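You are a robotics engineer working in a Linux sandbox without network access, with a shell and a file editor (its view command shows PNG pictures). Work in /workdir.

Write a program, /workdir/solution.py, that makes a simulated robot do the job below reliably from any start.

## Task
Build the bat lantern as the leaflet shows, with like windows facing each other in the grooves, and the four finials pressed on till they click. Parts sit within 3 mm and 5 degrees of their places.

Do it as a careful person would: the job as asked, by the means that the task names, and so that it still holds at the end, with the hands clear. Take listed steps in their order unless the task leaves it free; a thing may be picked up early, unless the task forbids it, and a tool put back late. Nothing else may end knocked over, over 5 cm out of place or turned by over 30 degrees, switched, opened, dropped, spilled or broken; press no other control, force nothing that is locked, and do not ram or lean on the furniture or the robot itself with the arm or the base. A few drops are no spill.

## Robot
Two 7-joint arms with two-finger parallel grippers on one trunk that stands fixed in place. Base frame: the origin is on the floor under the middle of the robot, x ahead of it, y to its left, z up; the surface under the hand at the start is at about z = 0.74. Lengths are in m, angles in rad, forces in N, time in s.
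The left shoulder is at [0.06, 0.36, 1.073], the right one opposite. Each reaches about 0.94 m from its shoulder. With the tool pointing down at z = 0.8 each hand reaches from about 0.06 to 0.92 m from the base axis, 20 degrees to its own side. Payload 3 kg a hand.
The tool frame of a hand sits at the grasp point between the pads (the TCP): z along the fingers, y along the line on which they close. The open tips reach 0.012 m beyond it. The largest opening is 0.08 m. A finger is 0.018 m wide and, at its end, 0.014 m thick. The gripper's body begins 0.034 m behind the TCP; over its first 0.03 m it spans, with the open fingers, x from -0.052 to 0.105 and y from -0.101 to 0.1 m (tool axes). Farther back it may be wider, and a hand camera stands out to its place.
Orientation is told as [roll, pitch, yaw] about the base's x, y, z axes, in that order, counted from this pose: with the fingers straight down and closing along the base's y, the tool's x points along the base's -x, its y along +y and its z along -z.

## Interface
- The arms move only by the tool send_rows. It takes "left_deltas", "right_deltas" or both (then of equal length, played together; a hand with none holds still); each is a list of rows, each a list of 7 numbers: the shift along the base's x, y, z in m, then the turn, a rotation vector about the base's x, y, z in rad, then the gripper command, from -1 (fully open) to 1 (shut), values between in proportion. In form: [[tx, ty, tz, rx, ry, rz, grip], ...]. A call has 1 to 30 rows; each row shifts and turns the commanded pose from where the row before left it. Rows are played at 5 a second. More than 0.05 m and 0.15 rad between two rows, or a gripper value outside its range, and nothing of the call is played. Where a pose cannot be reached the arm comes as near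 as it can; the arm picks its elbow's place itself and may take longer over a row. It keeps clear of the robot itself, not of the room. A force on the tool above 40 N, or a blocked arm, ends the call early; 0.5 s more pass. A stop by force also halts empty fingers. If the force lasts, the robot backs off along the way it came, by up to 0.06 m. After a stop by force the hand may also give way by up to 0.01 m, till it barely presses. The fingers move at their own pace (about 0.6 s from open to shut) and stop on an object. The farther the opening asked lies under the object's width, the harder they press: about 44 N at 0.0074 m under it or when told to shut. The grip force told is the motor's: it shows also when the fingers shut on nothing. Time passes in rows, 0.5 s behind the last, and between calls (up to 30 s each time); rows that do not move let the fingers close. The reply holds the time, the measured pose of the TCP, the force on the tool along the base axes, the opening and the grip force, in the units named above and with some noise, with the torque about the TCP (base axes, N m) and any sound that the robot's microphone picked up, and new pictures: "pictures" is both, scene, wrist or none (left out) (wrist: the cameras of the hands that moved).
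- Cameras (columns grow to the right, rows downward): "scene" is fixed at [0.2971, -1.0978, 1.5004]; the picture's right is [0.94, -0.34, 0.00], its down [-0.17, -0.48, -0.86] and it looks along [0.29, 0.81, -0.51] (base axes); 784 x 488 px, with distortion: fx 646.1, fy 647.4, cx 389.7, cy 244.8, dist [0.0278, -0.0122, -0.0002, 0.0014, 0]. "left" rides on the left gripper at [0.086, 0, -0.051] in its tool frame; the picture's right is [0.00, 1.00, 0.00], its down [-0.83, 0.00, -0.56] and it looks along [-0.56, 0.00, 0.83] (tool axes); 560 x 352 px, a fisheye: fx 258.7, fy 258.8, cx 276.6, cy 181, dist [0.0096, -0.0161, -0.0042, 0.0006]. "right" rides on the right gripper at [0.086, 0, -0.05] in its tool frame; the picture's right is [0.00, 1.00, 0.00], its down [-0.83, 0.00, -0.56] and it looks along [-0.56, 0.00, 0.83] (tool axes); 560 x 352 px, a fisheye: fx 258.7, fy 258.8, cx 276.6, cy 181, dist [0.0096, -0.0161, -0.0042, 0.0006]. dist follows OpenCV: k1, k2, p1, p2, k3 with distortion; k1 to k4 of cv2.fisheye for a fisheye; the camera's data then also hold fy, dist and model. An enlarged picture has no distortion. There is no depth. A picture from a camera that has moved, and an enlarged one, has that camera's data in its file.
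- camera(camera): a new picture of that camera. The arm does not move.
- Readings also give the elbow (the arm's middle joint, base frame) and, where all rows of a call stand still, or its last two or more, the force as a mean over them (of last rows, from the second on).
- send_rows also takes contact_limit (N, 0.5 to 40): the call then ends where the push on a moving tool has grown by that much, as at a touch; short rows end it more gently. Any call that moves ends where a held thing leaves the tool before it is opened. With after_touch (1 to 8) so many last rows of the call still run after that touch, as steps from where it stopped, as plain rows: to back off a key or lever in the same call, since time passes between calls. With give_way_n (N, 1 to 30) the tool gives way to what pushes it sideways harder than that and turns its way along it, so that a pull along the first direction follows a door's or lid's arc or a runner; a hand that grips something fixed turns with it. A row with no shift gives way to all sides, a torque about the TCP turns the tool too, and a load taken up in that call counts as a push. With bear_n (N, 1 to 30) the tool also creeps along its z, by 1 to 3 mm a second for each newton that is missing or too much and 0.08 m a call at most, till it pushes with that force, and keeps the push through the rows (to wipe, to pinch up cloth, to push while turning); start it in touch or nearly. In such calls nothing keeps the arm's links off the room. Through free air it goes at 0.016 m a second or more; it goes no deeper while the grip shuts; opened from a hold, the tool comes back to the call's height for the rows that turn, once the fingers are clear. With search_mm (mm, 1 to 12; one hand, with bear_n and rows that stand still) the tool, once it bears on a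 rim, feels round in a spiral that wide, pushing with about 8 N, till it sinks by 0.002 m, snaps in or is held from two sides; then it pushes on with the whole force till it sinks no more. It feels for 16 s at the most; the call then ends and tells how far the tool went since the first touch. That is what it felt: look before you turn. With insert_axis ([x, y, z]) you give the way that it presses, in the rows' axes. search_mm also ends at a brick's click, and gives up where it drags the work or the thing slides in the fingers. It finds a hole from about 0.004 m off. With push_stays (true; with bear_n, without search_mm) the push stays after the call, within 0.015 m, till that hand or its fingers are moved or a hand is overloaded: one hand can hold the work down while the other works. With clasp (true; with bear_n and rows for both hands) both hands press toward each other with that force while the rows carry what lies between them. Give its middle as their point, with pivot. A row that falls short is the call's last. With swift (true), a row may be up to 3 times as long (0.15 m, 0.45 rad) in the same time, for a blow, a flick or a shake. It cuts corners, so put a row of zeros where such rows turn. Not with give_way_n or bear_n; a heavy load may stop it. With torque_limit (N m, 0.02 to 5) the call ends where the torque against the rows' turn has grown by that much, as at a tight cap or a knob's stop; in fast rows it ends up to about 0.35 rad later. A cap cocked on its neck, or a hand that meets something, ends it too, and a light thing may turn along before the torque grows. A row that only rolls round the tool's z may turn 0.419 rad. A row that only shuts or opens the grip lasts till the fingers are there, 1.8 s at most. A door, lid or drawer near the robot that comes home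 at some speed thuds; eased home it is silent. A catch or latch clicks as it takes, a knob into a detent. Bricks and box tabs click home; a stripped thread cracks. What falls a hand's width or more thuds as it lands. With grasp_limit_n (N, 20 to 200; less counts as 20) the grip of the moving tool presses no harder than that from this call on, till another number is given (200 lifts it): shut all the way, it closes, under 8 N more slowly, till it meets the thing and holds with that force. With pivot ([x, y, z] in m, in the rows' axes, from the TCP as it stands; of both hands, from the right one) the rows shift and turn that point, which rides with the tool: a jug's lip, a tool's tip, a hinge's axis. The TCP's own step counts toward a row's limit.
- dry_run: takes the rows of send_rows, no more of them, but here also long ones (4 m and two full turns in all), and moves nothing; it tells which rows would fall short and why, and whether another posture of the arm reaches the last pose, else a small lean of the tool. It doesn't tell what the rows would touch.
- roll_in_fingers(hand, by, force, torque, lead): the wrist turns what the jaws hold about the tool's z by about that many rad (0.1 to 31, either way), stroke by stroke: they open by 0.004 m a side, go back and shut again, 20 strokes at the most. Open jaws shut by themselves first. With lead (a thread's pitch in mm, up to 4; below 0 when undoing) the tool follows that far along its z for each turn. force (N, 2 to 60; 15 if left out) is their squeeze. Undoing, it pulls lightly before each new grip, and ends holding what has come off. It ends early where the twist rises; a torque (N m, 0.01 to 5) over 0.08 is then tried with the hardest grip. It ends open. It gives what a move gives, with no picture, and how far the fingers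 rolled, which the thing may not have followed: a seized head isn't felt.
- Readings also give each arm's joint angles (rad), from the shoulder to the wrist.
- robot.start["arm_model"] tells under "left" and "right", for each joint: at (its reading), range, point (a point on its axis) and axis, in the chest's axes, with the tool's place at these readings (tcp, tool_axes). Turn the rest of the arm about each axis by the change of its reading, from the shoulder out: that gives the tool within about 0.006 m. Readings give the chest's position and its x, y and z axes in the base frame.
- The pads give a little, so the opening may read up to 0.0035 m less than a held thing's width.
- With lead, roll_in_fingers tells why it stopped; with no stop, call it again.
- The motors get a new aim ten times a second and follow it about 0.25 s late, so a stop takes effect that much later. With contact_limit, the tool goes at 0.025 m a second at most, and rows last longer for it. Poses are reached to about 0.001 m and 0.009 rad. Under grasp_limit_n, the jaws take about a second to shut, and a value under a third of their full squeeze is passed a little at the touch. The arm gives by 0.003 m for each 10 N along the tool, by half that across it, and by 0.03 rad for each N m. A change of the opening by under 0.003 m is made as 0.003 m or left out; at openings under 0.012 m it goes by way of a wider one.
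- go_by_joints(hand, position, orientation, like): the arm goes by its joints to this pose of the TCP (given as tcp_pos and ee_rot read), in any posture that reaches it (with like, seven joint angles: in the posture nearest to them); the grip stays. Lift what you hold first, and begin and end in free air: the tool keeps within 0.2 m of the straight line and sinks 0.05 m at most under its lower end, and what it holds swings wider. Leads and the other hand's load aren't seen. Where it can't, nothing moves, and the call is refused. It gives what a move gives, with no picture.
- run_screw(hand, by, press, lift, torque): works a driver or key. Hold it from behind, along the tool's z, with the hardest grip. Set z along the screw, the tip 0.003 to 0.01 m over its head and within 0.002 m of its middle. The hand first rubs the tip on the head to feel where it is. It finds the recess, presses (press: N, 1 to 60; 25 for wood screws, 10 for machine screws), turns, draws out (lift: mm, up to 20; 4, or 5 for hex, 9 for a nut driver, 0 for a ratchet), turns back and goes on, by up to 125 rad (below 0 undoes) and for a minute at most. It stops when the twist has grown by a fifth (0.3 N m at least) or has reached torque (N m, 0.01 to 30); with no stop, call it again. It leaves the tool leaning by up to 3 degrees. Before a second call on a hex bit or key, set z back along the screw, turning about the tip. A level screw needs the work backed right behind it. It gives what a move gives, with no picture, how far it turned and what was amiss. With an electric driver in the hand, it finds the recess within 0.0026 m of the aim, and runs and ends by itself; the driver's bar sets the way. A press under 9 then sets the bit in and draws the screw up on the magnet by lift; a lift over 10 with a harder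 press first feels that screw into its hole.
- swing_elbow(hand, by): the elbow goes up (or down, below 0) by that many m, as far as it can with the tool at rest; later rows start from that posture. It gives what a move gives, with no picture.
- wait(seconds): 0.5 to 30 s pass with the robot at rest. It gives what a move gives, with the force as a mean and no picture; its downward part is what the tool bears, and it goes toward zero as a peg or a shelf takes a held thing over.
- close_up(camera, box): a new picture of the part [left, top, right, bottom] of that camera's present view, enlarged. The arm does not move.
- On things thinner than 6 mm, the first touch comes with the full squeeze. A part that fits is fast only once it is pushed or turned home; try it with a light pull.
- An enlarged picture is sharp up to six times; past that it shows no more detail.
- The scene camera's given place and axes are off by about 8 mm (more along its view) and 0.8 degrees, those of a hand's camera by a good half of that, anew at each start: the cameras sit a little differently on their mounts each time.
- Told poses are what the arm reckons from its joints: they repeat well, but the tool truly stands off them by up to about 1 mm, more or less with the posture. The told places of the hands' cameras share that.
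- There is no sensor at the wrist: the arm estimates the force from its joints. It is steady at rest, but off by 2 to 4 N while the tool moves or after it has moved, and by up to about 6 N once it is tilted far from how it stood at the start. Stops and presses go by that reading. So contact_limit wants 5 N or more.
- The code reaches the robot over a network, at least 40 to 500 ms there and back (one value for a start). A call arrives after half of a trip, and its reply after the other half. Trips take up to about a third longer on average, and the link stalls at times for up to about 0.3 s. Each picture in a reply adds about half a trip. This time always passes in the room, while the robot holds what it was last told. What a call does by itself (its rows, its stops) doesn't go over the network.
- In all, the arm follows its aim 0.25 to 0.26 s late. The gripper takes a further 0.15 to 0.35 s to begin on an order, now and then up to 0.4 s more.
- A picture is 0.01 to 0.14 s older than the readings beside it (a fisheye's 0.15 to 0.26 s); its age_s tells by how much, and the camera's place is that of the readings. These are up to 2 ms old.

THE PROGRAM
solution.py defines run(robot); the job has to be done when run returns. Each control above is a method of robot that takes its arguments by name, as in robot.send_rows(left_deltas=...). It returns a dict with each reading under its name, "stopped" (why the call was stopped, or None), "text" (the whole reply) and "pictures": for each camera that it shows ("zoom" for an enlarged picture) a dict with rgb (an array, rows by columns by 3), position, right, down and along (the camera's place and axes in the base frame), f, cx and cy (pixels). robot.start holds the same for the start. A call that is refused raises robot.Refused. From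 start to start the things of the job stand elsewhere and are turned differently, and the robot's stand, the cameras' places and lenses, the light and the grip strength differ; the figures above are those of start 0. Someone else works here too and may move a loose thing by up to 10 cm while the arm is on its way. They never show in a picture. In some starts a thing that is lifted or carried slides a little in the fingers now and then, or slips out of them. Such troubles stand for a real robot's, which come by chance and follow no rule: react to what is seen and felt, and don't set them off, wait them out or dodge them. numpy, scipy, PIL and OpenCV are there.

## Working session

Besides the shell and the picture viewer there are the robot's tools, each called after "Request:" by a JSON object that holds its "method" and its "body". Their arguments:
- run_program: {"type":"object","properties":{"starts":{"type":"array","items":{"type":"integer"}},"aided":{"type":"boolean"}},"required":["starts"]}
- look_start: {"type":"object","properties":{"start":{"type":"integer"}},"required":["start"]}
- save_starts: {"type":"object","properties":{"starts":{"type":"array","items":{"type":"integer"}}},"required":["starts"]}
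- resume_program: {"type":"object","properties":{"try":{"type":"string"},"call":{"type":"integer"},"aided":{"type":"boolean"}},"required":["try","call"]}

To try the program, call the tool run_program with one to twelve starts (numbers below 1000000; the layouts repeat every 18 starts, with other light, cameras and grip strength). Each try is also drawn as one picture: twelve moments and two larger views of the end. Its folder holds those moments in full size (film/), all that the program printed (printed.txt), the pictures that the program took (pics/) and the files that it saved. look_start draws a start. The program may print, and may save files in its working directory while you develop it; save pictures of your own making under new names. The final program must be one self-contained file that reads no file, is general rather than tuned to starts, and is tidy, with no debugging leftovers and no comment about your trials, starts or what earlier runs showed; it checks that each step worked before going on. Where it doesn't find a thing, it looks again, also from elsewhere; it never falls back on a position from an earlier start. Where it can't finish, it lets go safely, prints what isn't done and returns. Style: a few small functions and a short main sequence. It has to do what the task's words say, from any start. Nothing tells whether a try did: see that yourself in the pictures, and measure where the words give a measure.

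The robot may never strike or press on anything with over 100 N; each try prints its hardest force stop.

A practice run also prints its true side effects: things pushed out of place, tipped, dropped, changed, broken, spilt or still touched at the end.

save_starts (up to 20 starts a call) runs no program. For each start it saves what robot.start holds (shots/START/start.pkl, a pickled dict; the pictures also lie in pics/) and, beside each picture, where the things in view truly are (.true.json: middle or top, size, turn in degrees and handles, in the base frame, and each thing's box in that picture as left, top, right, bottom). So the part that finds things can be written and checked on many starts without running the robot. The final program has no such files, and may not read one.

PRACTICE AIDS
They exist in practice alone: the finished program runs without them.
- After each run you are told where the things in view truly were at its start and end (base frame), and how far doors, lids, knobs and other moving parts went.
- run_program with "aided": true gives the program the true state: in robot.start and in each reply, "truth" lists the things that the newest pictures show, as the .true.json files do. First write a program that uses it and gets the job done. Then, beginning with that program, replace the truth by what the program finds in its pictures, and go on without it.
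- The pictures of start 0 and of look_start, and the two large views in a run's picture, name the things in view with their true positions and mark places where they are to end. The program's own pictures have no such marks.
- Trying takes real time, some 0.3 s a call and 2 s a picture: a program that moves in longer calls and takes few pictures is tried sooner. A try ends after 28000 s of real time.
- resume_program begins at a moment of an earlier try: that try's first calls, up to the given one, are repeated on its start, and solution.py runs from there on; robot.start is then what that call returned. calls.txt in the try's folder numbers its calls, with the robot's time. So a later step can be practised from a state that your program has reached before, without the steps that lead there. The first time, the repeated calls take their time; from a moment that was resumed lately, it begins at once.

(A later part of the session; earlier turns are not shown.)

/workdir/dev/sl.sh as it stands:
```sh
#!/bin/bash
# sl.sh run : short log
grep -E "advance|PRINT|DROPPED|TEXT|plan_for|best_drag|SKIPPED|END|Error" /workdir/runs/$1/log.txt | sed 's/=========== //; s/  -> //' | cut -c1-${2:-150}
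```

Request:
{"method": "run_program", "body": {"starts": [21,24,26,27,28,29,30,31,32,33,34,35], "aided": true}}

```text
start 21: the program ran to its end; ended at 1244 s after 583 calls; force stops 0; side effects: none; picture: runs/016_start21/film.png
truly, at the start (base frame, m): lantern base middle [0.76, 0.07, 0.754], turned -90.0 degrees; pillar candle middle [0.871, 0.336, 0.775], turned 145.0 degrees; grooved post middle [0.75, 0.305, 0.804], turned -90.0 degrees; bat window middle [0.799, -0.08, 0.791], turned -90.0 degrees; grooved post middle [0.75, 0.235, 0.804], turned -90.0 degrees; bat window middle [0.869, -0.08, 0.791], turned -90.0 degrees; grooved post middle [0.825, 0.305, 0.804], turned -90.0 degrees; star window middle [0.799, -0.19, 0.791], turned -90.0 degrees; grooved post middle [0.825, 0.235, 0.804], turned -90.0 degrees; star window middle [0.869, -0.19, 0.791], turned -90.0 degrees; top frame middle [0.7, -0.08, 0.758], turned -90.0 degrees; lantern roof middle [0.803, -0.288, 0.771], turned -126.0 degrees; finial middle [0.816, 0.272, 0.753], turned 58.0 degrees; finial middle [0.61, 0.278, 0.747], turned 103.0 degrees; finial middle [0.642, 0.339, 0.753], turned 7.0 degrees; finial middle [0.772, 0.27, 0.753], turned 23.0 degrees
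truly, at the end (base frame, m): lantern base middle [0.759, 0.069, 0.754], turned -92.0 degrees; grooved post middle [0.718, 0.03, 0.811], turned -92.0 degrees; grooved post middle [0.798, 0.028, 0.811], turned -92.0 degrees; bat window middle [0.719, 0.071, 0.807], turned -92.0 degrees; grooved post middle [0.721, 0.111, 0.811], turned -92.0 degrees; star window middle [0.761, 0.109, 0.807], turned 178.0 degrees; grooved post middle [0.801, 0.108, 0.811], turned 178.0 degrees; star window middle [0.759, 0.03, 0.807], turned -2.0 degrees; top frame middle [0.76, 0.069, 0.857], turned -92.0 degrees; lantern roof middle [0.76, 0.069, 0.88], turned -92.0 degrees; finial middle [0.798, 0.028, 0.871], turned -15.0 degrees; finial middle [0.801, 0.108, 0.871], turned 78.0 degrees; finial middle [0.721, 0.111, 0.871], turned -82.0 degrees; finial middle [0.718, 0.03, 0.871], turned -104.0 degrees
the right arm did not arrive: None
the fingers met something beside the finial
The lantern is built.

start 24: the program ran to its end; ended at 1312 s after 552 calls; force stops 0; side effects: none; picture: runs/016_start24/film.png
truly, at the start (base frame, m): lantern base middle [0.626, 0.048, 0.754], turned -93.0 degrees; pillar candle middle [0.682, 0.339, 0.775], turned -109.0 degrees; grooved post middle [0.626, 0.283, 0.804], turned -93.0 degrees; bat window middle [0.658, -0.103, 0.791], turned -93.0 degrees; grooved post middle [0.623, 0.213, 0.804], turned -93.0 degrees; bat window middle [0.728, -0.107, 0.791], turned -93.0 degrees; grooved post middle [0.701, 0.28, 0.804], turned -93.0 degrees; star window middle [0.653, -0.213, 0.791], turned -93.0 degrees; grooved post middle [0.698, 0.21, 0.804], turned -93.0 degrees; star window middle [0.724, -0.216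, 0.791], turned -93.0 degrees; top frame middle [0.559, -0.099, 0.758], turned -93.0 degrees; lantern roof middle [0.513, -0.221, 0.771], turned -110.0 degrees; finial middle [0.547, 0.038, 0.753], turned 48.0 degrees; finial middle [0.748, 0.276, 0.753], turned -108.0 degrees; finial middle [0.512, 0.041, 0.753], turned -44.0 degrees; finial middle [0.593, 0.358, 0.753], turned 4.0 degrees
truly, at the end (base frame, m): lantern base middle [0.624, 0.047, 0.754], turned -93.0 degrees; grooved post middle [0.582, 0.009, 0.811], turned -93.0 degrees; bat window middle [0.664, 0.045, 0.807], turned -93.0 degrees; grooved post middle [0.662, 0.005, 0.811], turned -92.0 degrees; bat window middle [0.584, 0.049, 0.807], turned -93.0 degrees; grooved post middle [0.586, 0.089, 0.811], turned -93.0 degrees; star window middle [0.626, 0.087, 0.807], turned 177.0 degrees; grooved post middle [0.666, 0.085, 0.811], turned 176.0 degrees; star window middle [0.622, 0.007, 0.807], turned 177.0 degrees; top frame middle [0.624, 0.047, 0.857], turned -93.0 degrees; lantern roof middle [0.623, 0.047, 0.88], turned 177.0 degrees; finial middle [0.666, 0.085, 0.871], turned -21.0 degrees; finial middle [0.586, 0.089, 0.871], turned -77.0 degrees; finial middle [0.662, 0.005, 0.871], turned -150.0 degrees; finial middle [0.582, 0.009, 0.871], turned -81.0 degrees
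the finial is not between the fingers
the finial is not where it was seen
The lantern is built.

start 26: the program ran to its end; ended at 1162 s after 524 calls; force stops 0; side effects: none; picture: runs/016_start26/film.png
truly, at the start (base frame, m): lantern base middle [0.634, 0.028, 0.754], turned -88.0 degrees; pillar candle middle [0.731, 0.085, 0.775], turned 73.0 degrees; grooved post middle [0.615, 0.262, 0.804], turned -88.0 degrees; bat window middle [0.679, -0.121, 0.791], turned -88.0 degrees; grooved post middle [0.618, 0.192, 0.804], turned -88.0 degrees; bat window middle [0.749, -0.118, 0.791], turned -88.0 degrees; grooved post middle [0.69, 0.265, 0.804], turned -88.0 degrees; star window middle [0.683, -0.23, 0.791], turned -88.0 degrees; grooved post middle [0.693, 0.195, 0.804], turned -88.0 degrees; star window middle [0.753, -0.228, 0.791], turned -88.0 degrees; top frame middle [0.58, -0.124, 0.758], turned -88.0 degrees; lantern roof middle [0.529, -0.263, 0.771], turned 163.0 degrees; finial middle [0.772, 0.277, 0.753], turned -28.0 degrees; finial middle [0.648, 0.149, 0.753], turned -3.0 degrees; finial middle [0.531, -0.049, 0.753], turned -26.0 degrees; finial middle [0.537, 0.307, 0.753], turned 51.0 degrees
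truly, at the end (base frame, m): lantern base middle [0.633, 0.028, 0.754], turned -87.0 degrees; grooved post middle [0.595, -0.014, 0.811], turned -86.0 degrees; grooved post middle [0.675, -0.011, 0.811], turned -87.0 degrees; bat window middle [0.593, 0.026, 0.807], turned -88.0 degrees; grooved post middle [0.591, 0.066, 0.811], turned -87.0 degrees; star window middle [0.631, 0.068, 0.807], turned -178.0 degrees; grooved post middle [0.671, 0.069, 0.811], turned -177.0 degrees; star window middle [0.635, -0.012, 0.807], turned -178.0 degrees; top frame middle [0.633, 0.028, 0.857], turned -87.0 degrees; lantern roof middle [0.633, 0.028, 0.88], turned 93.0 degrees; finial middle [0.594, -0.014, 0.871], turned 70.0 degrees; finial middle [0.675, -0.011, 0.871], turned -1.0 degrees; finial middle [0.671, 0.069, 0.871], turned 78.0 degrees; finial middle [0.591, 0.066, 0.871], turned 11.0 degrees
the finial is not where it was seen
the finial is not between the fingers
the finial has moved
The lantern is built.

start 27: the program ran to its end; ended at 1039 s after 539 calls; force stops 0; side effects: none; picture: runs/016_start27/film.png
truly, at the start (base frame, m): lantern base middle [0.589, -0.114, 0.754], turned -97.0 degrees; pillar candle middle [0.704, 0.199, 0.775], turned 176.0 degrees; grooved post middle [0.606, 0.121, 0.804], turned -97.0 degrees; bat window middle [0.611, -0.267, 0.791], turned -97.0 degrees; grooved post middle [0.598, 0.051, 0.804], turned -97.0 degrees; bat window middle [0.681, -0.275, 0.791], turned -97.0 degrees; grooved post middle [0.681, 0.112, 0.804], turned -97.0 degrees; star window middle [0.598, -0.376, 0.791], turned -97.0 degrees; grooved post middle [0.673, 0.043, 0.804], turned -97.0 degrees; star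 window middle [0.668, -0.385, 0.791], turned -97.0 degrees; top frame middle [0.513, -0.256, 0.758], turned -97.0 degrees; lantern roof middle [0.401, -0.354, 0.769], turned 79.0 degrees; finial middle [0.517, -0.008, 0.753], turned -72.0 degrees; finial middle [0.762, 0.098, 0.753], turned -23.0 degrees; finial middle [0.667, -0.167, 0.753], turned -56.0 degrees; finial middle [0.645, 0.237, 0.753], turned 13.0 degrees
truly, at the end (base frame, m): lantern base middle [0.588, -0.113, 0.754], turned -96.0 degrees; grooved post middle [0.544, -0.148, 0.811], turned -96.0 degrees; bat window middle [0.628, -0.117, 0.807], turned -96.0 degrees; grooved post middle [0.624, -0.157, 0.811], turned -97.0 degrees; bat window middle [0.548, -0.109, 0.807], turned -96.0 degrees; grooved post middle [0.553, -0.069, 0.811], turned -95.0 degrees; star window middle [0.592, -0.073, 0.807], turned 175.0 degrees; grooved post middle [0.632, -0.077, 0.811], turned -6.0 degrees; star window middle [0.584, -0.152, 0.807], turned 175.0 degrees; top frame middle [0.588, -0.112, 0.857], turned 174.0 degrees; lantern roof middle [0.588, -0.112, 0.879], turned 85.0 degrees; finial middle [0.632, -0.077, 0.871], turned 81.0 degrees; finial middle [0.544, -0.148, 0.871], turned 97.0 degrees; finial middle [0.624, -0.157, 0.871], turned 77.0 degrees; finial middle [0.553, -0.069, 0.871], turned -15.0 degrees
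the finial did not stay where it was put
the finial is not between the fingers
The lantern is built.

start 28: the program ran to its end; ended at 1054 s after 563 calls; force stops 0; side effects: none; picture: runs/016_start28/film.png
truly, at the start (base frame, m): lantern base middle [0.66, -0.03, 0.754], turned -90.0 degrees; pillar candle middle [0.767, -0.003, 0.775], turned -21.0 degrees; grooved post middle [0.65, 0.205, 0.804], turned -90.0 degrees; bat window middle [0.699, -0.18, 0.791], turned -90.0 degrees; grooved post middle [0.65, 0.135, 0.804], turned -90.0 degrees; bat window middle [0.77, -0.18, 0.791], turned -90.0 degrees; grooved post middle [0.725, 0.205, 0.804], turned -90.0 degrees; star window middle [0.699, -0.29, 0.791], turned -90.0 degrees; grooved post middle [0.725, 0.135, 0.804], turned -90.0 degrees; star window middle [0.77, -0.29, 0.791], turned -90.0 degrees; top frame middle [0.6, -0.18, 0.758], turned -90.0 degrees; lantern roof middle [0.556, -0.307, 0.771], turned 160.0 degrees; finial middle [0.504, 0.181, 0.747], turned 127.0 degrees; finial middle [0.668, 0.081, 0.753], turned 33.0 degrees; finial middle [0.762, 0.188, 0.753], turned -34.0 degrees; finial middle [0.579, -0.077, 0.753], turned 44.0 degrees
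truly, at the end (base frame, m): lantern base middle [0.658, -0.031, 0.754], turned -90.0 degrees; grooved post middle [0.618, -0.071, 0.811], turned -90.0 degrees; bat window middle [0.698, -0.031, 0.807], turned -90.0 degrees; grooved post middle [0.698, -0.071, 0.811], turned -89.0 degrees; bat window middle [0.618, -0.031, 0.807], turned -90.0 degrees; grooved post middle [0.618, 0.009, 0.811], turned -90.0 degrees; star window middle [0.658, 0.01, 0.807], turned -180.0 degrees; grooved post middle [0.698, 0.009, 0.811], turned 179.0 degrees; star window middle [0.658, -0.071, 0.807], turned -180.0 degrees; top frame middle [0.658, -0.031, 0.857], turned -90.0 degrees; lantern roof middle [0.659, -0.031, 0.879], turned 89.0 degrees; finial middle [0.618, -0.071, 0.871], turned -97.0 degrees; finial middle [0.698, 0.009, 0.871], turned -80.0 degrees; finial middle [0.618, 0.009, 0.871], turned 106.0 degrees; finial middle [0.698, -0.071, 0.871], turned 126.0 degrees
the finial did not stay where it was put
the finial is not where it was seen
the finial did not stay where it was put
The lantern is built.

start 29: the program ran to its end; ended at 1182 s after 509 calls; force stops 0; side effects: none; picture: runs/016_start29/film.png
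truly, at the start (base frame, m): lantern base middle [0.731, -0.053, 0.754], turned -93.0 degrees; pillar candle middle [0.611, 0.089, 0.775], turned -84.0 degrees; grooved post middle [0.734, 0.183, 0.804], turned -93.0 degrees; bat window middle [0.762, -0.205, 0.791], turned -93.0 degrees; grooved post middle [0.73, 0.113, 0.804], turned -93.0 degrees; bat window middle [0.832, -0.208, 0.791], turned -93.0 degrees; grooved post middle [0.809, 0.178, 0.804], turned -93.0 degrees; star window middle [0.756, -0.314, 0.791], turned -93.0 degrees; grooved post middle [0.805, 0.109, 0.804], turned -93.0 degrees; star window middle [0.826, -0.318, 0.791], turned -93.0 degrees; top frame middle [0.663, -0.199, 0.758], turned -93.0 degrees; lantern roof middle [0.724, -0.43, 0.77], turned 42.0 degrees; finial middle [0.772, 0.026, 0.753], turned -34.0 degrees; finial middle [0.831, 0.285, 0.753], turned 1.0 degrees; finial middle [0.833, -0.01, 0.753], turned -69.0 degrees; finial middle [0.681, 0.233, 0.753], turned -63.0 degrees
truly, at the end (base frame, m): lantern base middle [0.731, -0.055, 0.754], turned -93.0 degrees; pillar candle middle [0.731, -0.055, 0.785], turned -92.0 degrees; grooved post middle [0.689, -0.093, 0.811], turned -93.0 degrees; bat window middle [0.771, -0.057, 0.807], turned -93.0 degrees; grooved post middle [0.769, -0.097, 0.811], turned -93.0 degrees; bat window middle [0.691, -0.053, 0.807], turned -93.0 degrees; grooved post middle [0.693, -0.013, 0.811], turned -92.0 degrees; star window middle [0.732, -0.015, 0.807], turned 177.0 degrees; grooved post middle [0.773, -0.017, 0.811], turned -92.0 degrees; star window middle [0.729, -0.095, 0.807], turned 177.0 degrees; top frame middle [0.731, -0.055, 0.857], turned -93.0 degrees; lantern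 roof middle [0.73, -0.055, 0.88], turned -3.0 degrees; finial middle [0.769, -0.097, 0.871], turned 41.0 degrees; finial middle [0.689, -0.093, 0.871], turned 161.0 degrees; finial middle [0.773, -0.017, 0.871], turned 112.0 degrees; finial middle [0.693, -0.013, 0.871], turned 177.0 degrees
The lantern is built.

start 30: the program ran to its end; ended at 990 s after 520 calls; force stops 0; side effects: none; picture: runs/016_start30/film.png
truly, at the start (base frame, m): lantern base middle [0.671, -0.012, 0.754], turned -90.0 degrees; pillar candle middle [0.57, 0.145, 0.775], turned -144.0 degrees; grooved post middle [0.659, 0.223, 0.804], turned -90.0 degrees; bat window middle [0.71, -0.162, 0.791], turned -90.0 degrees; grooved post middle [0.66, 0.153, 0.804], turned -90.0 degrees; bat window middle [0.781, -0.162, 0.791], turned -90.0 degrees; grooved post middle [0.734, 0.223, 0.804], turned -90.0 degrees; star window middle [0.711, -0.272, 0.791], turned -90.0 degrees; grooved post middle [0.735, 0.153, 0.804], turned -90.0 degrees; star window middle [0.781, -0.272, 0.791], turned -90.0 degrees; top frame middle [0.611, -0.163, 0.758], turned -90.0 degrees; lantern roof middle [0.617, -0.377, 0.771], turned -139.0 degrees; finial middle [0.77, 0.031, 0.753], turned -56.0 degrees; finial middle [0.64, 0.277, 0.753], turned -42.0 degrees; finial middle [0.801, 0.092, 0.753], turned -41.0 degrees; finial middle [0.731, 0.071, 0.753], turned -53.0 degrees
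truly, at the end (base frame, m): lantern base middle [0.671, -0.011, 0.754], turned -90.0 degrees; grooved post middle [0.631, -0.051, 0.811], turned -90.0 degrees; bat window middle [0.711, -0.011, 0.807], turned -90.0 degrees; grooved post middle [0.711, -0.051, 0.811], turned -90.0 degrees; bat window middle [0.631, -0.012, 0.807], turned -90.0 degrees; grooved post middle [0.631, 0.029, 0.811], turned -90.0 degrees; star window middle [0.671, 0.029, 0.807], turned -180.0 degrees; grooved post middle [0.711, 0.029, 0.811], turned -180.0 degrees; star window middle [0.671, -0.052, 0.807], turned -180.0 degrees; top frame middle [0.671, -0.011, 0.857], turned -90.0 degrees; lantern roof middle [0.672, -0.011, 0.879], turned -180.0 degrees; finial middle [0.631, -0.051, 0.871], turned 117.0 degrees; finial middle [0.631, 0.029, 0.871], turned 68.0 degrees; finial middle [0.711, -0.051, 0.871], turned 114.0 degrees; finial middle [0.711, 0.029, 0.871], turned 16.0 degrees
the finial did not stay where it was put
the finial is not where it was seen
The lantern is built.

start 31: the program ran to its end; ended at 704 s after 407 calls; force stops 0; side effects: none; picture: runs/016_start31/film.png
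truly, at the start (base frame, m): lantern base middle [0.708, -0.058, 0.754], turned -90.0 degrees; pillar candle middle [0.822, -0.047, 0.775], turned 131.0 degrees; grooved post middle [0.697, 0.177, 0.804], turned -90.0 degrees; bat window middle [0.748, -0.208, 0.791], turned -90.0 degrees; grooved post middle [0.698, 0.107, 0.804], turned -90.0 degrees; bat window middle [0.819, -0.207, 0.791], turned -90.0 degrees; grooved post middle [0.772, 0.177, 0.804], turned -90.0 degrees; star window middle [0.749, -0.318, 0.791], turned -90.0 degrees; grooved post middle [0.773, 0.107, 0.804], turned -90.0 degrees; star window middle [0.819, -0.317, 0.791], turned -90.0 degrees; top frame middle [0.649, -0.208, 0.758], turned -90.0 degrees; lantern roof middle [0.702, -0.33, 0.771], turned 92.0 degrees; finial middle [0.6, 0.224, 0.753], turned 52.0 degrees; finial middle [0.809, 0.013, 0.753], turned 29.0 degrees; finial middle [0.727, 0.282, 0.753], turned 51.0 degrees; finial middle [0.823, 0.217, 0.753], turned -37.0 degrees
truly, at the end (base frame, m): lantern base middle [0.715, -0.058, 0.754], turned -94.0 degrees; pillar candle middle [0.716, -0.058, 0.785], turned 138.0 degrees; grooved post middle [0.673, -0.095, 0.811], turned -94.0 degrees; bat window middle [0.749, -0.208, 0.791], turned -90.0 degrees; grooved post middle [0.753, -0.1, 0.811], turned -94.0 degrees; bat window middle [0.819, -0.207, 0.791], turned -90.0 degrees; grooved post middle [0.538, 0.047, 0.749], turned -21.0 degrees; star window middle [0.75, -0.318, 0.791], turned -90.0 degrees; grooved post middle [0.758, -0.02, 0.811], turned 176.0 degrees; star window middle [0.82, -0.317, 0.791], turned -90.0 degrees; top frame middle [0.649, -0.208, 0.758], turned -90.0 degrees; lantern roof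 middle [0.702, -0.33, 0.771], turned 92.0 degrees; finial middle [0.601, 0.225, 0.753], turned 57.0 degrees; finial middle [0.517, 0.14, 0.747], turned -90.0 degrees; finial middle [0.728, 0.284, 0.753], turned 56.0 degrees; finial middle [0.824, 0.215, 0.753], turned -39.0 degrees
the finial is not between the fingers
the post slipped out of the fingers
the post has moved
the post does not go in
the post slipped out of the fingers
Not done: post, bat window, bat window, star window, star window, top frame, finial, finial, finial, finial, roof

start 32: the program ran to its end; ended at 1763 s after 826 calls; force stops 0; side effects: none; picture: runs/016_start32/film.png
truly, at the start (base frame, m): lantern base middle [0.645, -0.008, 0.754], turned -90.0 degrees; pillar candle middle [0.522, 0.317, 0.775], turned 59.0 degrees; grooved post middle [0.635, 0.227, 0.804], turned -90.0 degrees; bat window middle [0.683, -0.158, 0.791], turned -90.0 degrees; grooved post middle [0.635, 0.157, 0.804], turned -90.0 degrees; bat window middle [0.754, -0.158, 0.791], turned -90.0 degrees; grooved post middle [0.71, 0.227, 0.804], turned -90.0 degrees; star window middle [0.683, -0.268, 0.791], turned -90.0 degrees; grooved post middle [0.71, 0.157, 0.804], turned -90.0 degrees; star window middle [0.754, -0.268, 0.791], turned -90.0 degrees; top frame middle [0.584, -0.158, 0.758], turned -90.0 degrees; lantern roof middle [0.54, -0.285, 0.771], turned -125.0 degrees; finial middle [0.736, 0.191, 0.753], turned 60.0 degrees; finial middle [0.709, 0.088, 0.753], turned 1.0 degrees; finial middle [0.711, 0.322, 0.753], turned -23.0 degrees; finial middle [0.64, 0.098, 0.753], turned -38.0 degrees
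truly, at the end (base frame, m): lantern base middle [0.646, -0.01, 0.754], turned -90.0 degrees; grooved post middle [0.606, -0.049, 0.811], turned -90.0 degrees; bat window middle [0.687, -0.01, 0.807], turned -91.0 degrees; grooved post middle [0.686, -0.05, 0.811], turned -91.0 degrees; bat window middle [0.607, -0.009, 0.807], turned -91.0 degrees; grooved post middle [0.607, 0.031, 0.811], turned 180.0 degrees; star window middle [0.647, 0.031, 0.807], turned 180.0 degrees; grooved post middle [0.687, 0.03, 0.811], turned -91.0 degrees; star window middle [0.646, -0.05, 0.807], turned 179.0 degrees; top frame middle [0.646, -0.01, 0.857], turned -90.0 degrees; lantern roof middle [0.646, -0.009, 0.879], turned 180.0 degrees; finial middle [0.607, 0.031, 0.871], turned 13.0 degrees; finial middle [0.686, -0.05, 0.871], turned 54.0 degrees; finial middle [0.606, -0.049, 0.871], turned 44.0 degrees; finial middle [0.687, 0.03, 0.871], turned -43.0 degrees
the post slipped out of the fingers
the post does not go in
the post does not go in
the post does not go in
the finial slipped out of the fingers
The lantern is built.

start 33: the program ran to its end; ended at 914 s after 479 calls; force stops 0; side effects: none; picture: runs/016_start33/film.png
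truly, at the start (base frame, m): lantern base middle [0.712, -0.013, 0.754], turned -89.0 degrees; pillar candle middle [0.743, 0.274, 0.775], turned -67.0 degrees; grooved post middle [0.699, 0.222, 0.804], turned -89.0 degrees; bat window middle [0.753, -0.162, 0.791], turned -89.0 degrees; grooved post middle [0.7, 0.152, 0.804], turned -89.0 degrees; bat window middle [0.824, -0.161, 0.791], turned -89.0 degrees; grooved post middle [0.774, 0.223, 0.804], turned -89.0 degrees; star window middle [0.755, -0.272, 0.791], turned -89.0 degrees; grooved post middle [0.775, 0.153, 0.804], turned -89.0 degrees; star window middle [0.825, -0.271, 0.791], turned -89.0 degrees; top frame middle [0.654, -0.164, 0.758], turned -89.0 degrees; lantern roof middle [0.589, -0.335, 0.771], turned -104.0 degrees; finial middle [0.831, 0.175, 0.753], turned 57.0 degrees; finial middle [0.577, 0.318, 0.753], turned 8.0 degrees; finial middle [0.623, 0.255, 0.753], turned -18.0 degrees; finial middle [0.628, 0.299, 0.753], turned 43.0 degrees
truly, at the end (base frame, m): lantern base middle [0.709, -0.014, 0.754], turned -89.0 degrees; pillar candle middle [0.71, -0.014, 0.785], turned 4.0 degrees; grooved post middle [0.669, -0.054, 0.811], turned -90.0 degrees; bat window middle [0.749, -0.013, 0.807], turned -89.0 degrees; grooved post middle [0.749, -0.053, 0.811], turned -90.0 degrees; bat window middle [0.669, -0.014, 0.807], turned -89.0 degrees; grooved post middle [0.669, 0.026, 0.811], turned -91.0 degrees; star window middle [0.709, 0.026, 0.807], turned -179.0 degrees; grooved post middle [0.749, 0.027, 0.811], turned -180.0 degrees; star window middle [0.709, -0.053, 0.807], turned -179.0 degrees; top frame middle [0.709, -0.014, 0.857], turned -90.0 degrees; lantern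 roof middle [0.708, -0.014, 0.879], turned -90.0 degrees; finial middle [0.749, -0.053, 0.871], turned 103.0 degrees; finial middle [0.749, 0.027, 0.871], turned 79.0 degrees; finial middle [0.669, -0.054, 0.871], turned 82.0 degrees; finial middle [0.669, 0.026, 0.871], turned -6.0 degrees
The lantern is built.

start 34: the program ran to its end; ended at 1056 s after 528 calls; force stops 0; side effects: none; picture: runs/016_start34/film.png
truly, at the start (base frame, m): lantern base middle [0.66, -0.13, 0.754], turned -90.0 degrees; pillar candle middle [0.477, -0.064, 0.755], turned 89.0 degrees; grooved post middle [0.65, 0.105, 0.804], turned -90.0 degrees; bat window middle [0.699, -0.28, 0.791], turned -90.0 degrees; grooved post middle [0.65, 0.035, 0.804], turned -90.0 degrees; bat window middle [0.769, -0.28, 0.791], turned -90.0 degrees; grooved post middle [0.725, 0.105, 0.804], turned -90.0 degrees; star window middle [0.699, -0.39, 0.791], turned -90.0 degrees; grooved post middle [0.725, 0.035, 0.804], turned -90.0 degrees; star window middle [0.769, -0.39, 0.791], turned -90.0 degrees; top frame middle [0.6, -0.28, 0.758], turned -90.0 degrees; lantern roof middle [0.627, -0.447, 0.771], turned -127.0 degrees; finial middle [0.805, -0.045, 0.753], turned 52.0 degrees; finial middle [0.727, -0.037, 0.753], turned 19.0 degrees; finial middle [0.665, 0.222, 0.753], turned -85.0 degrees; finial middle [0.538, -0.173, 0.753], turned 21.0 degrees
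truly, at the end (base frame, m): lantern base middle [0.662, -0.128, 0.754], turned -90.0 degrees; pillar candle middle [0.663, -0.128, 0.785], turned -159.0 degrees; grooved post middle [0.622, -0.168, 0.811], turned -91.0 degrees; bat window middle [0.703, -0.128, 0.807], turned -90.0 degrees; grooved post middle [0.702, -0.168, 0.811], turned -91.0 degrees; bat window middle [0.623, -0.128, 0.807], turned -90.0 degrees; grooved post middle [0.623, -0.088, 0.811], turned -90.0 degrees; star window middle [0.663, -0.088, 0.807], turned -180.0 degrees; grooved post middle [0.702, -0.088, 0.811], turned 0.0 degrees; star window middle [0.662, -0.168, 0.807], turned -180.0 degrees; top frame middle [0.662, -0.128, 0.857], turned -90.0 degrees; lantern roof middle [0.663, -0.128, 0.88], turned 179.0 degrees; finial middle [0.702, -0.168, 0.871], turned 163.0 degrees; finial middle [0.702, -0.088, 0.871], turned 104.0 degrees; finial middle [0.623, -0.088, 0.871], turned 10.0 degrees; finial middle [0.622, -0.168, 0.871], turned -75.0 degrees
The lantern is built.

start 35: the program ran to its end; ended at 982 s after 502 calls; force stops 0; side effects: none; picture: runs/016_start35/film.png
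truly, at the start (base frame, m): lantern base middle [0.66, -0.011, 0.754], turned -92.0 degrees; pillar candle middle [0.782, -0.086, 0.775], turned -68.0 degrees; grooved post middle [0.656, 0.224, 0.804], turned -92.0 degrees; bat window middle [0.695, -0.162, 0.791], turned -92.0 degrees; grooved post middle [0.655, 0.154, 0.804], turned -92.0 degrees; bat window middle [0.765, -0.164, 0.791], turned -92.0 degrees; grooved post middle [0.731, 0.222, 0.804], turned -92.0 degrees; star window middle [0.692, -0.272, 0.791], turned -92.0 degrees; grooved post middle [0.73, 0.152, 0.804], turned -92.0 degrees; star window middle [0.762, -0.274, 0.791], turned -92.0 degrees; top frame middle [0.596, -0.16, 0.758], turned -92.0 degrees; lantern roof middle [0.523, -0.342, 0.771], turned 142.0 degrees; finial middle [0.686, 0.144, 0.753], turned -15.0 degrees; finial middle [0.515, 0.204, 0.747], turned 97.0 degrees; finial middle [0.791, 0.047, 0.753], turned -84.0 degrees; finial middle [0.567, 0.036, 0.753], turned 45.0 degrees
truly, at the end (base frame, m): lantern base middle [0.658, -0.012, 0.754], turned -91.0 degrees; pillar candle middle [0.658, -0.011, 0.785], turned 100.0 degrees; grooved post middle [0.617, -0.051, 0.811], turned -91.0 degrees; bat window middle [0.698, -0.012, 0.807], turned -90.0 degrees; grooved post middle [0.697, -0.052, 0.811], turned -91.0 degrees; bat window middle [0.618, -0.011, 0.807], turned -91.0 degrees; grooved post middle [0.618, 0.029, 0.811], turned -90.0 degrees; star window middle [0.658, 0.029, 0.807], turned 180.0 degrees; grooved post middle [0.698, 0.028, 0.811], turned 179.0 degrees; star window middle [0.657, -0.051, 0.807], turned 179.0 degrees; top frame middle [0.657, -0.012, 0.857], turned -90.0 degrees; lantern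 roof middle [0.657, -0.012, 0.879], turned 89.0 degrees; finial middle [0.617, -0.051, 0.871], turned 12.0 degrees; finial middle [0.618, 0.029, 0.871], turned 76.0 degrees; finial middle [0.698, 0.028, 0.871], turned -15.0 degrees; finial middle [0.698, -0.052, 0.871], turned -71.0 degrees
The lantern is built.
```

```bash
cd /workdir; dev/sl.sh 016_start31 130 | grep -v "advance SEATED" | tail -42
```

```text
 395.9 plan_for NONE post
 395.9 plan_for NONE post
 395.9 plan_for NONE post
 395.9 plan_for NONE post
 395.9 plan_for NONE post
 395.9 plan_for NONE post
 395.9 plan_for NONE post
 395.9 best_drag left [715.0, 60.8, 757.2] rpy[180.0, 0.0, 150.0] pull [-28.3, -28.3, 0.0]
 411.7 advance post #5 try 6 call 230
 425.3 advance post #5 try 7 call 245
 425.3 plan_for NONE post
 425.3 plan_for NONE post
 425.3 plan_for NONE post
 425.3 plan_for NONE post
 425.3 plan_for NONE post
 425.3 plan_for NONE post
 425.3 plan_for NONE post
 425.3 best_drag left [701.3, 57.7, 775.9] rpy[180.0, 0.0, 150.0] pull [-113.1, -113.1, 0.0]
 448.3 advance post #5 try 8 call 252
 463.5 advance post #5 try 9 call 267
 463.5 plan_for NONE post
 463.5 plan_for NONE post
 463.5 plan_for NONE post
 463.5 plan_for NONE post
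 463.5 plan_for NONE post
 463.5 plan_for NONE post
 463.5 plan_for NONE post
 463.5 best_drag left [696.1, 41.4, 764.8] rpy[180.0, 0.0, 150.0] pull [-103.9, -60.0, 0.0]
 483.9 advance post #5 try 10 call 274
 498.7 advance post #5 try 11 call 289
 498.7 plan_for post w18 left -123/-28>86/59 seat cost 14.4 goal [677.0, -15.0, 753.0]
 505.4 PRINT the post has moved
 510.7 advance post #5 try 12 call 294
 510.7 plan_for post w18 left 57/42>-93/-45 seat cost 15.4 goal [677.0, -15.0, 753.0]
 622.8 PRINT the post does not go in
 633.3       TEXT ['heard: thud']
 637.8 advance post #5 try 13 call 368
 674.0 advance post #5 try 14 call 394
 674.0 plan_for post w18 left -112/45>-93/-45 seat cost 9.2 goal [678.0, -15.0, 752.0]
 694.3 PRINT the post slipped out of the fingers
 703.7 PRINT Not done: post, bat window, bat window, star window, star window, top frame, finial, finial, finial, finial, roof
 703.7 END real 786 s cpu 124
```

```bash
cd /workdir; sed -n '/post #5 try 1 /,/post #5 try 6/p;/post #5 try 12 /,$p' runs/016_start31/log.txt | grep -v "LANTERN\|NONE" | cut -c1-215 | grep -v "rest[0-9]*#.* sh 0.[0-5]" | head -90
```

```text
 324.9 advance =========== post #5 try 1 call 176
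 324.9   -> plan_for post w18 left 0/0>-3/0 seat cost 2.7 goal [677.0, -15.0, 753.0]
 331.0    nof#86 POST sh 0.93 (0.93/471) moved [0.33, 1.48, 1.21] [-0.06, 0.16, -0.05] at [771.9, 177.3, 746.9] rpy[-0.1, 0.2, 0.2] TRUTH d[0.1, 0.3, 0.9] yaw -90.0 tilt 0
 336.4       play l {'contact_limit': 7} err [0.19, 0.23, -0.14] [-0.06, 0.11, 0.02] z 838.1 F [-2.2, -0.4, 1.8] w 0.0278 
 339.8   -> pick w 0.0177
 341.1 PRINT the post slipped out of the fingers
 344.8 advance =========== post #5 try 2 call 187
 344.8 search ['post']
 347.3    rest15#90 POST sh 0.86 (0.84/719 0.88/575) moved [0.0, 0.0, 0.0] [0.0, 0.0, 0.0] at [765.8, 144.1, 755.1] rpy[168.4, 89.4, 42.3] TRUTH d[-1.3, -0.8, -0.4] yaw -37.0 tilt 90
 358.2    nof#91 POST sh 0.81 (0.82/718 0.81/737) moved [0.93, 0.03, -1.56] [-1.0, 0.44, -0.32] at [766.4, 144.0, 754.2] rpy[35.5, 89.4, -90.9] TRUTH d[-1.0, -0.7, -0.3] yaw -37.0 tilt 90
 358.2 advance =========== post #5 try 3 call 202
 358.2   -> best_drag left [715.3, 75.9, 776.5] rpy[180.0, 0.0, 150.0] pull [-113.1, -113.1, 0.0]
 369.7       play l {'contact_limit': 7} err [-0.52, -0.17, 6.72] [0.06, 0.1, -0.14] z 776.2 F [-0.1, -1.7, 2.3] w 0.0 stopped in row 9 touchan
 379.2       play l {'contact_limit': 20} err [1.24, 1.34, -0.6] [-0.31, -0.08, 0.23] z 774.1 F [1.4, 0.5, 1.4] w 0.0 
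 380.9 advance =========== post #5 try 4 call 209
 380.9 search ['post']
 383.9    rest15#95 POST sh 0.90 (0.92/752 0.88/574) moved [0.0, 0.0, 0.0] [0.0, 0.0, 0.0] at [759.3, 134.7, 755.0] rpy[165.0, 89.6, 38.8] TRUTH d[-1.0, -1.0, -0.4] yaw -37.0 tilt 90
 395.9    nof#96 POST sh 0.76 (0.77/425 0.75/472) moved [4.28, -4.34, -10.21] [-5.63, -17.06, 0.78] at [763.2, 130.1, 745.2] rpy[108.7, 71.8, -16.7] TRUTH d[4.5, -6.4, -15.6] yaw -37.0 tilt 90
 395.9 advance =========== post #5 try 5 call 224
 395.9   -> best_drag left [715.0, 60.8, 757.2] rpy[180.0, 0.0, 150.0] pull [-28.3, -28.3, 0.0]
 405.5       play l {'contact_limit': 10} err [0.13, -0.31, 12.97] [0.15, -0.09, -0.14] z 776.2 F [-0.3, -0.7, 0.1] w 0.0 stopped in row 8 touchan
 407.0       play l {'contact_limit': 7} err [0.33, -0.11, 25.87] [-0.31, 0.04, 0.38] z 776.1 F [-0.3, -0.3, 1.1] w 0.0 stopped in row 5 touchan
 409.9       play l {'contact_limit': 20} err [0.18, 0.08, 2.4] [0.06, -0.23, 0.0] z 777.0 F [2.8, 1.3, 6.8] w 0.0 
 411.7       play l {} err [-0.2, 0.9, -3.0] [0.04, 0.31, -0.06] z 824.0 F [0.3, -1.7, 0.5] w 0.0 
 411.7 advance =========== post #5 try 6 call 230
 510.7 advance =========== post #5 try 12 call 294
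 510.7   -> plan_for post w18 left 57/42>-93/-45 seat cost 15.4 goal [677.0, -15.0, 753.0]
 519.0    nof#113 POST sh 0.84 (0.83/397) moved [-0.4, -0.54, -0.91] [-0.65, 0.38, -0.04] at [653.6, 3.8, 753.4] rpy[9.9, 88.0, 66.9] TRUTH d[3.2, 4.5, -1.6] yaw 57.0 tilt 93
 524.6       play l {'contact_limit': 7} err [-0.03, 0.67, -0.4] [-0.22, -0.02, 0.09] z 761.6 F [1.0, 0.4, 3.0] w 0.0281 
 528.0   -> pick w 0.0177
 534.5    nof#116 POST sh 0.81 (0.80/387 0.81/696) moved [-0.15, 0.08, 0.14] [-0.89, 0.07, -0.03] at [677.1, -16.8, 787.4] rpy[-0.1, -1.3, -93.5] TRUTH d[0.3, 0.5, 5.4] yaw -93.0 tilt 179
 534.5   -> aim goal [677.7, -14.5, 752.0] rpy[0.0, 0.0, -93.9] hold [41.1, -0.2, 48.0] rpy[179.9, -44.1, -180.0]
 544.6       play l {'contact_limit': 7} err [-0.1, -0.1, 11.9] [0.0, 0.0, 0.0] z 820.5 F [0.2, -0.3, 2.0] w 0.0177 stopped in row 11 toucha
 546.6       play l {'contact_limit': 12} err [0.3, 0.2, 13.65] [0.11, -0.01, -0.0] z 820.5 F [0.3, 0.3, 1.8] w 0.0177 stopped in row 7 touchan
 546.6   -> push_in False off [0.76, 0.41, 5.45] [-0.07, -0.06, 0.24]
 550.7    nof#119 POST sh 0.80 (0.76/386 0.81/698) moved [-0.05, -0.09, -0.03] [0.01, 0.01, -0.07] at [678.0, -14.6, 786.4] rpy[-0.1, 0.2, -93.7] TRUTH d[0.0, 0.1, 5.4] yaw -93.0 tilt 180
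 550.7   -> aim goal [677.7, -14.8, 752.1] rpy[0.0, 0.0, -93.8] hold [41.0, -0.2, 48.1] rpy[179.9, -44.1, -179.9]
 557.5       play l {'contact_limit': 7} err [-0.3, -0.1, 11.79] [0.01, 0.08, -0.02] z 820.5 F [0.5, -0.8, 2.3] w 0.0177 stopped in row 11 toucha
 559.5       play l {'contact_limit': 12} err [0.5, 0.3, 13.54] [0.11, -0.01, -0.0] z 820.5 F [0.9, -0.9, 2.6] w 0.0177 stopped in row 7 touchan
 559.5   -> push_in False off [-0.11, 0.29, 5.33] [-0.08, -0.26, -0.52]
 563.6    nof#122 POST sh 0.79 (0.77/385 0.81/698) moved [-0.03, -0.31, 0.2] [-0.03, 0.04, 0.05] at [677.6, -15.2, 787.0] rpy[-0.4, -0.2, -93.2] TRUTH d[0.0, 0.0, 6.0] yaw -93.0 tilt 179
 563.6   -> aim goal [678.0, -14.7, 752.3] rpy[0.0, 0.0, -93.9] hold [40.6, -0.2, 48.2] rpy[179.9, -44.1, -179.9]
 572.3       play l {'contact_limit': 7} err [0.0, 0.2, 11.92] [0.11, -0.01, -0.0] z 820.7 F [0.7, -0.7, 1.7] w 0.0177 stopped in row 11 toucha
 574.4       play l {'contact_limit': 12} err [0.5, 0.2, 13.66] [-0.11, 0.13, -0.0] z 820.7 F [0.4, -0.7, 2.5] w 0.0177 stopped in row 8 touchan
 574.4   -> push_in False off [0.64, 0.16, 5.47] [0.08, -0.03, -0.31]
 578.5    nof#125 POST sh 0.80 (0.79/385 0.81/698) moved [-0.02, 0.08, -0.14] [0.03, 0.02, -0.07] at [678.5, -14.2, 786.9] rpy[-0.1, 0.2, -93.8] TRUTH d[0.6, -0.4, 5.9] yaw -94.0 tilt 180
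 578.5   -> aim goal [678.5, -14.4, 752.0] rpy[0.0, 0.0, -93.9] hold [40.8, -0.3, 48.2] rpy[179.8, -44.1, -179.8]
 587.1       play l {'contact_limit': 7} err [-0.1, -0.2, 12.07] [0.0, 0.0, 0.0] z 820.7 F [1.3, -0.7, 2.8] w 0.0177 stopped in row 12 toucha
 589.1       play l {'contact_limit': 12} err [0.4, 0.3, 13.82] [0.05, -0.09, -0.04] z 820.7 F [2.3, -0.9, 2.4] w 0.0177 stopped in row 7 touchan
 589.1   -> push_in False off [0.53, 0.28, 5.61] [0.4, 0.05, -0.04]
 593.2    nof#128 POST sh 0.79 (0.77/386 0.80/696) moved [-0.01, 0.18, 0.19] [-0.02, 0.01, -0.13] at [678.7, -13.8, 786.7] rpy[-0.1, -0.0, -93.7] TRUTH d[-0.2, 0.3, 5.7] yaw -93.0 tilt 180
 593.2   -> aim goal [678.2, -14.6, 752.0] rpy[0.0, 0.0, -93.9] hold [40.8, -0.3, 48.0] rpy[179.7, -44.1, -179.6]
 602.9       play l {'contact_limit': 7} err [0.0, 0.0, 12.35] [0.11, -0.01, -0.0] z 820.7 F [0.0, -0.6, 2.4] w 0.0177 stopped in row 10 toucha
 605.0       play l {'contact_limit': 12} err [0.3, 0.3, 14.09] [0.0, 0.0, 0.0] z 820.7 F [0.7, -0.1, 2.4] w 0.0177 stopped in row 8 touchan
 605.0   -> push_in False off [0.17, 0.56, 5.89] [-0.29, 0.31, 0.06]
 609.2    nof#131 POST sh 0.80 (0.77/386 0.81/696) moved [-0.05, -0.21, 0.06] [-0.02, 0.04, 0.04] at [678.3, -14.3, 786.5] rpy[0.1, 0.3, -93.5] TRUTH d[0.2, 0.4, 5.5] yaw -93.0 tilt 180
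 609.2   -> aim goal [678.2, -14.8, 752.2] rpy[0.0, 0.0, -93.9] hold [40.6, -0.3, 48.1] rpy[179.7, -44.1, -179.7]
 618.8       play l {'contact_limit': 7} err [0.0, 0.2, 11.97] [0.0, 0.0, 0.0] z 820.5 F [-0.2, -0.5, 3.3] w 0.0177 stopped in row 10 toucha
 620.9       play l {'contact_limit': 12} err [0.4, -0.1, 13.72] [0.0, 0.0, 0.0] z 820.5 F [0.7, -0.5, 3.9] w 0.0177 stopped in row 7 touchan
 620.9   -> push_in False off [0.29, 0.02, 5.52] [-0.03, 0.13, -0.2]
 622.8 PRINT the post does not go in
 625.8    nof#133 POST sh 0.83 (0.80/347 0.84/698) moved [0.3, -0.02, -0.45] [0.08, -0.1, 0.25] at [517.9, -20.3, 769.7] rpy[-0.0, 0.1, -93.9] TRUTH d[-0.0, 0.6, 5.7] yaw -94.0 tilt 180
 629.6       play l {'contact_limit': 7} err [0.1, 0.12, 10.54] [0.21, 0.06, 0.03] z 808.5 F [-0.4, -1.2, 1.7] w 0.0177 stopped in row 4 touchan
 633.3       TEXT ['heard: thud']
 633.3    nof#134 POST sh 0.34 (0.35/465) moved [1.89, -1.81, -0.05] [-0.29, 0.06, -2.31] at [519.3, -22.2, 739.7] rpy[-0.0, -0.3, -96.4] TRUTH d[-19.7, -68.9, 48.7] yaw -8.0 tilt 90
 637.8 advance =========== post #5 try 13 call 368
 637.8 search ['post']
 661.9    rest15#142 POST sh 0.87 (0.87/755 0.87/727) moved [0.0, 0.0, 0.0] [0.0, 0.0, 0.0] at [561.7, 100.4, 748.9] rpy[106.6, 89.5, -6.5] TRUTH d[-0.0, 0.0, -0.2] yaw -8.0 tilt 90
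 674.0    nof#143 POST sh 0.88 (0.88/725 0.89/596) moved [0.83, -0.67, -2.77] [-0.03, 0.15, -0.08] at [562.5, 99.6, 746.3] rpy[98.3, 89.6, -14.9] TRUTH d[0.6, -0.7, -2.8] yaw -8.0 tilt 90
 674.0 advance =========== post #5 try 14 call 394
 674.0   -> plan_for post w18 left -112/45>-93/-45 seat cost 9.2 goal [678.0, -15.0, 752.0]
 684.2    nof#144 POST sh 0.85 (0.85/401) moved [0.67, 1.84, 0.82] [0.22, 0.89, 0.13] at [561.8, 101.0, 749.7] rpy[-79.8, 89.4, 167.2] TRUTH d[0.1, 0.6, 0.8] yaw -8.0 tilt 90
 689.6       play l {'contact_limit': 7} err [0.21, -0.17, -0.25] [-0.13, -0.06, 0.16] z 755.8 F [-0.1, -1.5, 1.5] w 0.0281 
 693.0   -> pick w 0.0177
 694.3 PRINT the post slipped out of the fingers
 703.7 PRINT Not done: post, bat window, bat window, star window, star window, top frame, finial, finial, finial, finial, roof
 703.7 END real 786 s cpu 124
```

```bash
cd /workdir; dev/sl.sh 016_start32 130 | grep -v "advance SEATED\|NONE" | sed -n '1,60p' | grep -v "advance .* try"; grep -A1 "nof.*POST" runs/016_start32/log.txt | grep -o "^ *[0-9.]* .*POST sh [0-9.]*\|tilt [0-9]*$" | paste - - | awk '$NF>150' | head -5
```

```text
 108.7 plan_for finial w15 left 48/-14>-180/-14 aside cost 23.0 goal [443.0, 112.0, 748.0]
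 154.9 plan_for candle w30 left -36/0>-29/0 seat cost 1.8 goal [644.0, -7.0, 757.0]
 195.7 plan_for post w18 left 0/0>0/0 seat cost 2.2 goal [684.0, -48.0, 752.0]
 246.0       TEXT ['the left tool went since the first touch: [0.0011, -0.0014, -0.002]']
 251.4 plan_for post w18 left 0/0>-90/0 seat cost 2.3 goal [683.0, 30.0, 752.0]
 274.5 PRINT the post slipped out of the fingers
 301.7 advance off 90.5
 301.7 best_drag left [685.1, 28.8, 791.0] rpy[180.0, 0.0, 120.0] pull [20.7, 77.3, 0.0]
 345.4 advance off 100.2
 345.4 plan_for post w18 left 73/45>-90/-45 seat cost 9.5 goal [683.0, 30.0, 752.0]
 475.1 PRINT the post does not go in
 494.2 plan_for post w18 left -83/-1>-90/0 seat cost 2.1 goal [684.0, 31.0, 752.0]
 623.2 PRINT the post does not go in
 640.6 plan_for post w18 left 0/0>-90/0 seat cost 2.1 goal [685.0, 30.0, 752.0]
 765.9 PRINT the post does not go in
 779.0       TEXT ['heard: thud']
 805.1 plan_for post w18 left 0/0>0/0 seat cost 1.9 goal [605.0, -49.0, 752.0]
 843.2 plan_for post w18 left 0/0>-90/0 seat cost 2.0 goal [605.0, 30.0, 752.0]
 879.9 plan_for post w18 left 89/45>-90/-45 seat cost 9.8 goal [685.0, 30.0, 753.0]
 930.9 plan_for bat window w3 right 89/0>89/0 seat cost 2.3 goal [685.0, -10.0, 763.0]
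 985.8 plan_for bat window w3 right 89/0>89/0 seat cost 2.4 goal [607.0, -9.0, 763.0]
1033.5 plan_for star window w3 right 89/0>0/0 seat cost 2.2 goal [648.0, 31.0, 763.0]
1084.8 plan_for star window w3 right 89/0>0/0 seat cost 2.2 goal [645.0, -50.0, 763.0]
1143.5 plan_for top frame w23 right 89/0>89/0 seat cost 1.9 goal [645.0, -9.0, 857.0]
1189.6 plan_for finial w15 left -93/-15>0/-15 aside cost 23.0 goal [442.0, -128.0, 748.0]
1231.8 plan_for finial w15 left 0/0>0/0 aside cost 21.7 goal [442.0, -8.0, 748.0]
1262.3 plan_for finial w15 left 176/-30>0/44 aside cost 13.1 goal [457.0, 192.0, 742.0]
1306.2 plan_for finial w15 right 23/0>29/0 seat cost 4.5 goal [687.0, -49.0, 860.0]
1349.9       TEXT ['heard: snap']
1354.1 plan_for finial w15 left 179/-30>0/44 aside cost 13.1 goal [456.0, 112.0, 742.0]
1388.6       TEXT ['heard: thud']
1388.6 PRINT the finial slipped out of the fingers
1411.3 plan_for finial w15 left -88/-30>0/44 aside cost 13.6 goal [456.0, 112.0, 742.0]
 376.7    nof#82 POST sh 0.83	tilt 180
 396.1    nof#85 POST sh 0.83	tilt 180
 411.6    nof#88 POST sh 0.83	tilt 179
 426.9    nof#91 POST sh 0.84	tilt 180
 443.6    nof#94 POST sh 0.82	tilt 180
```

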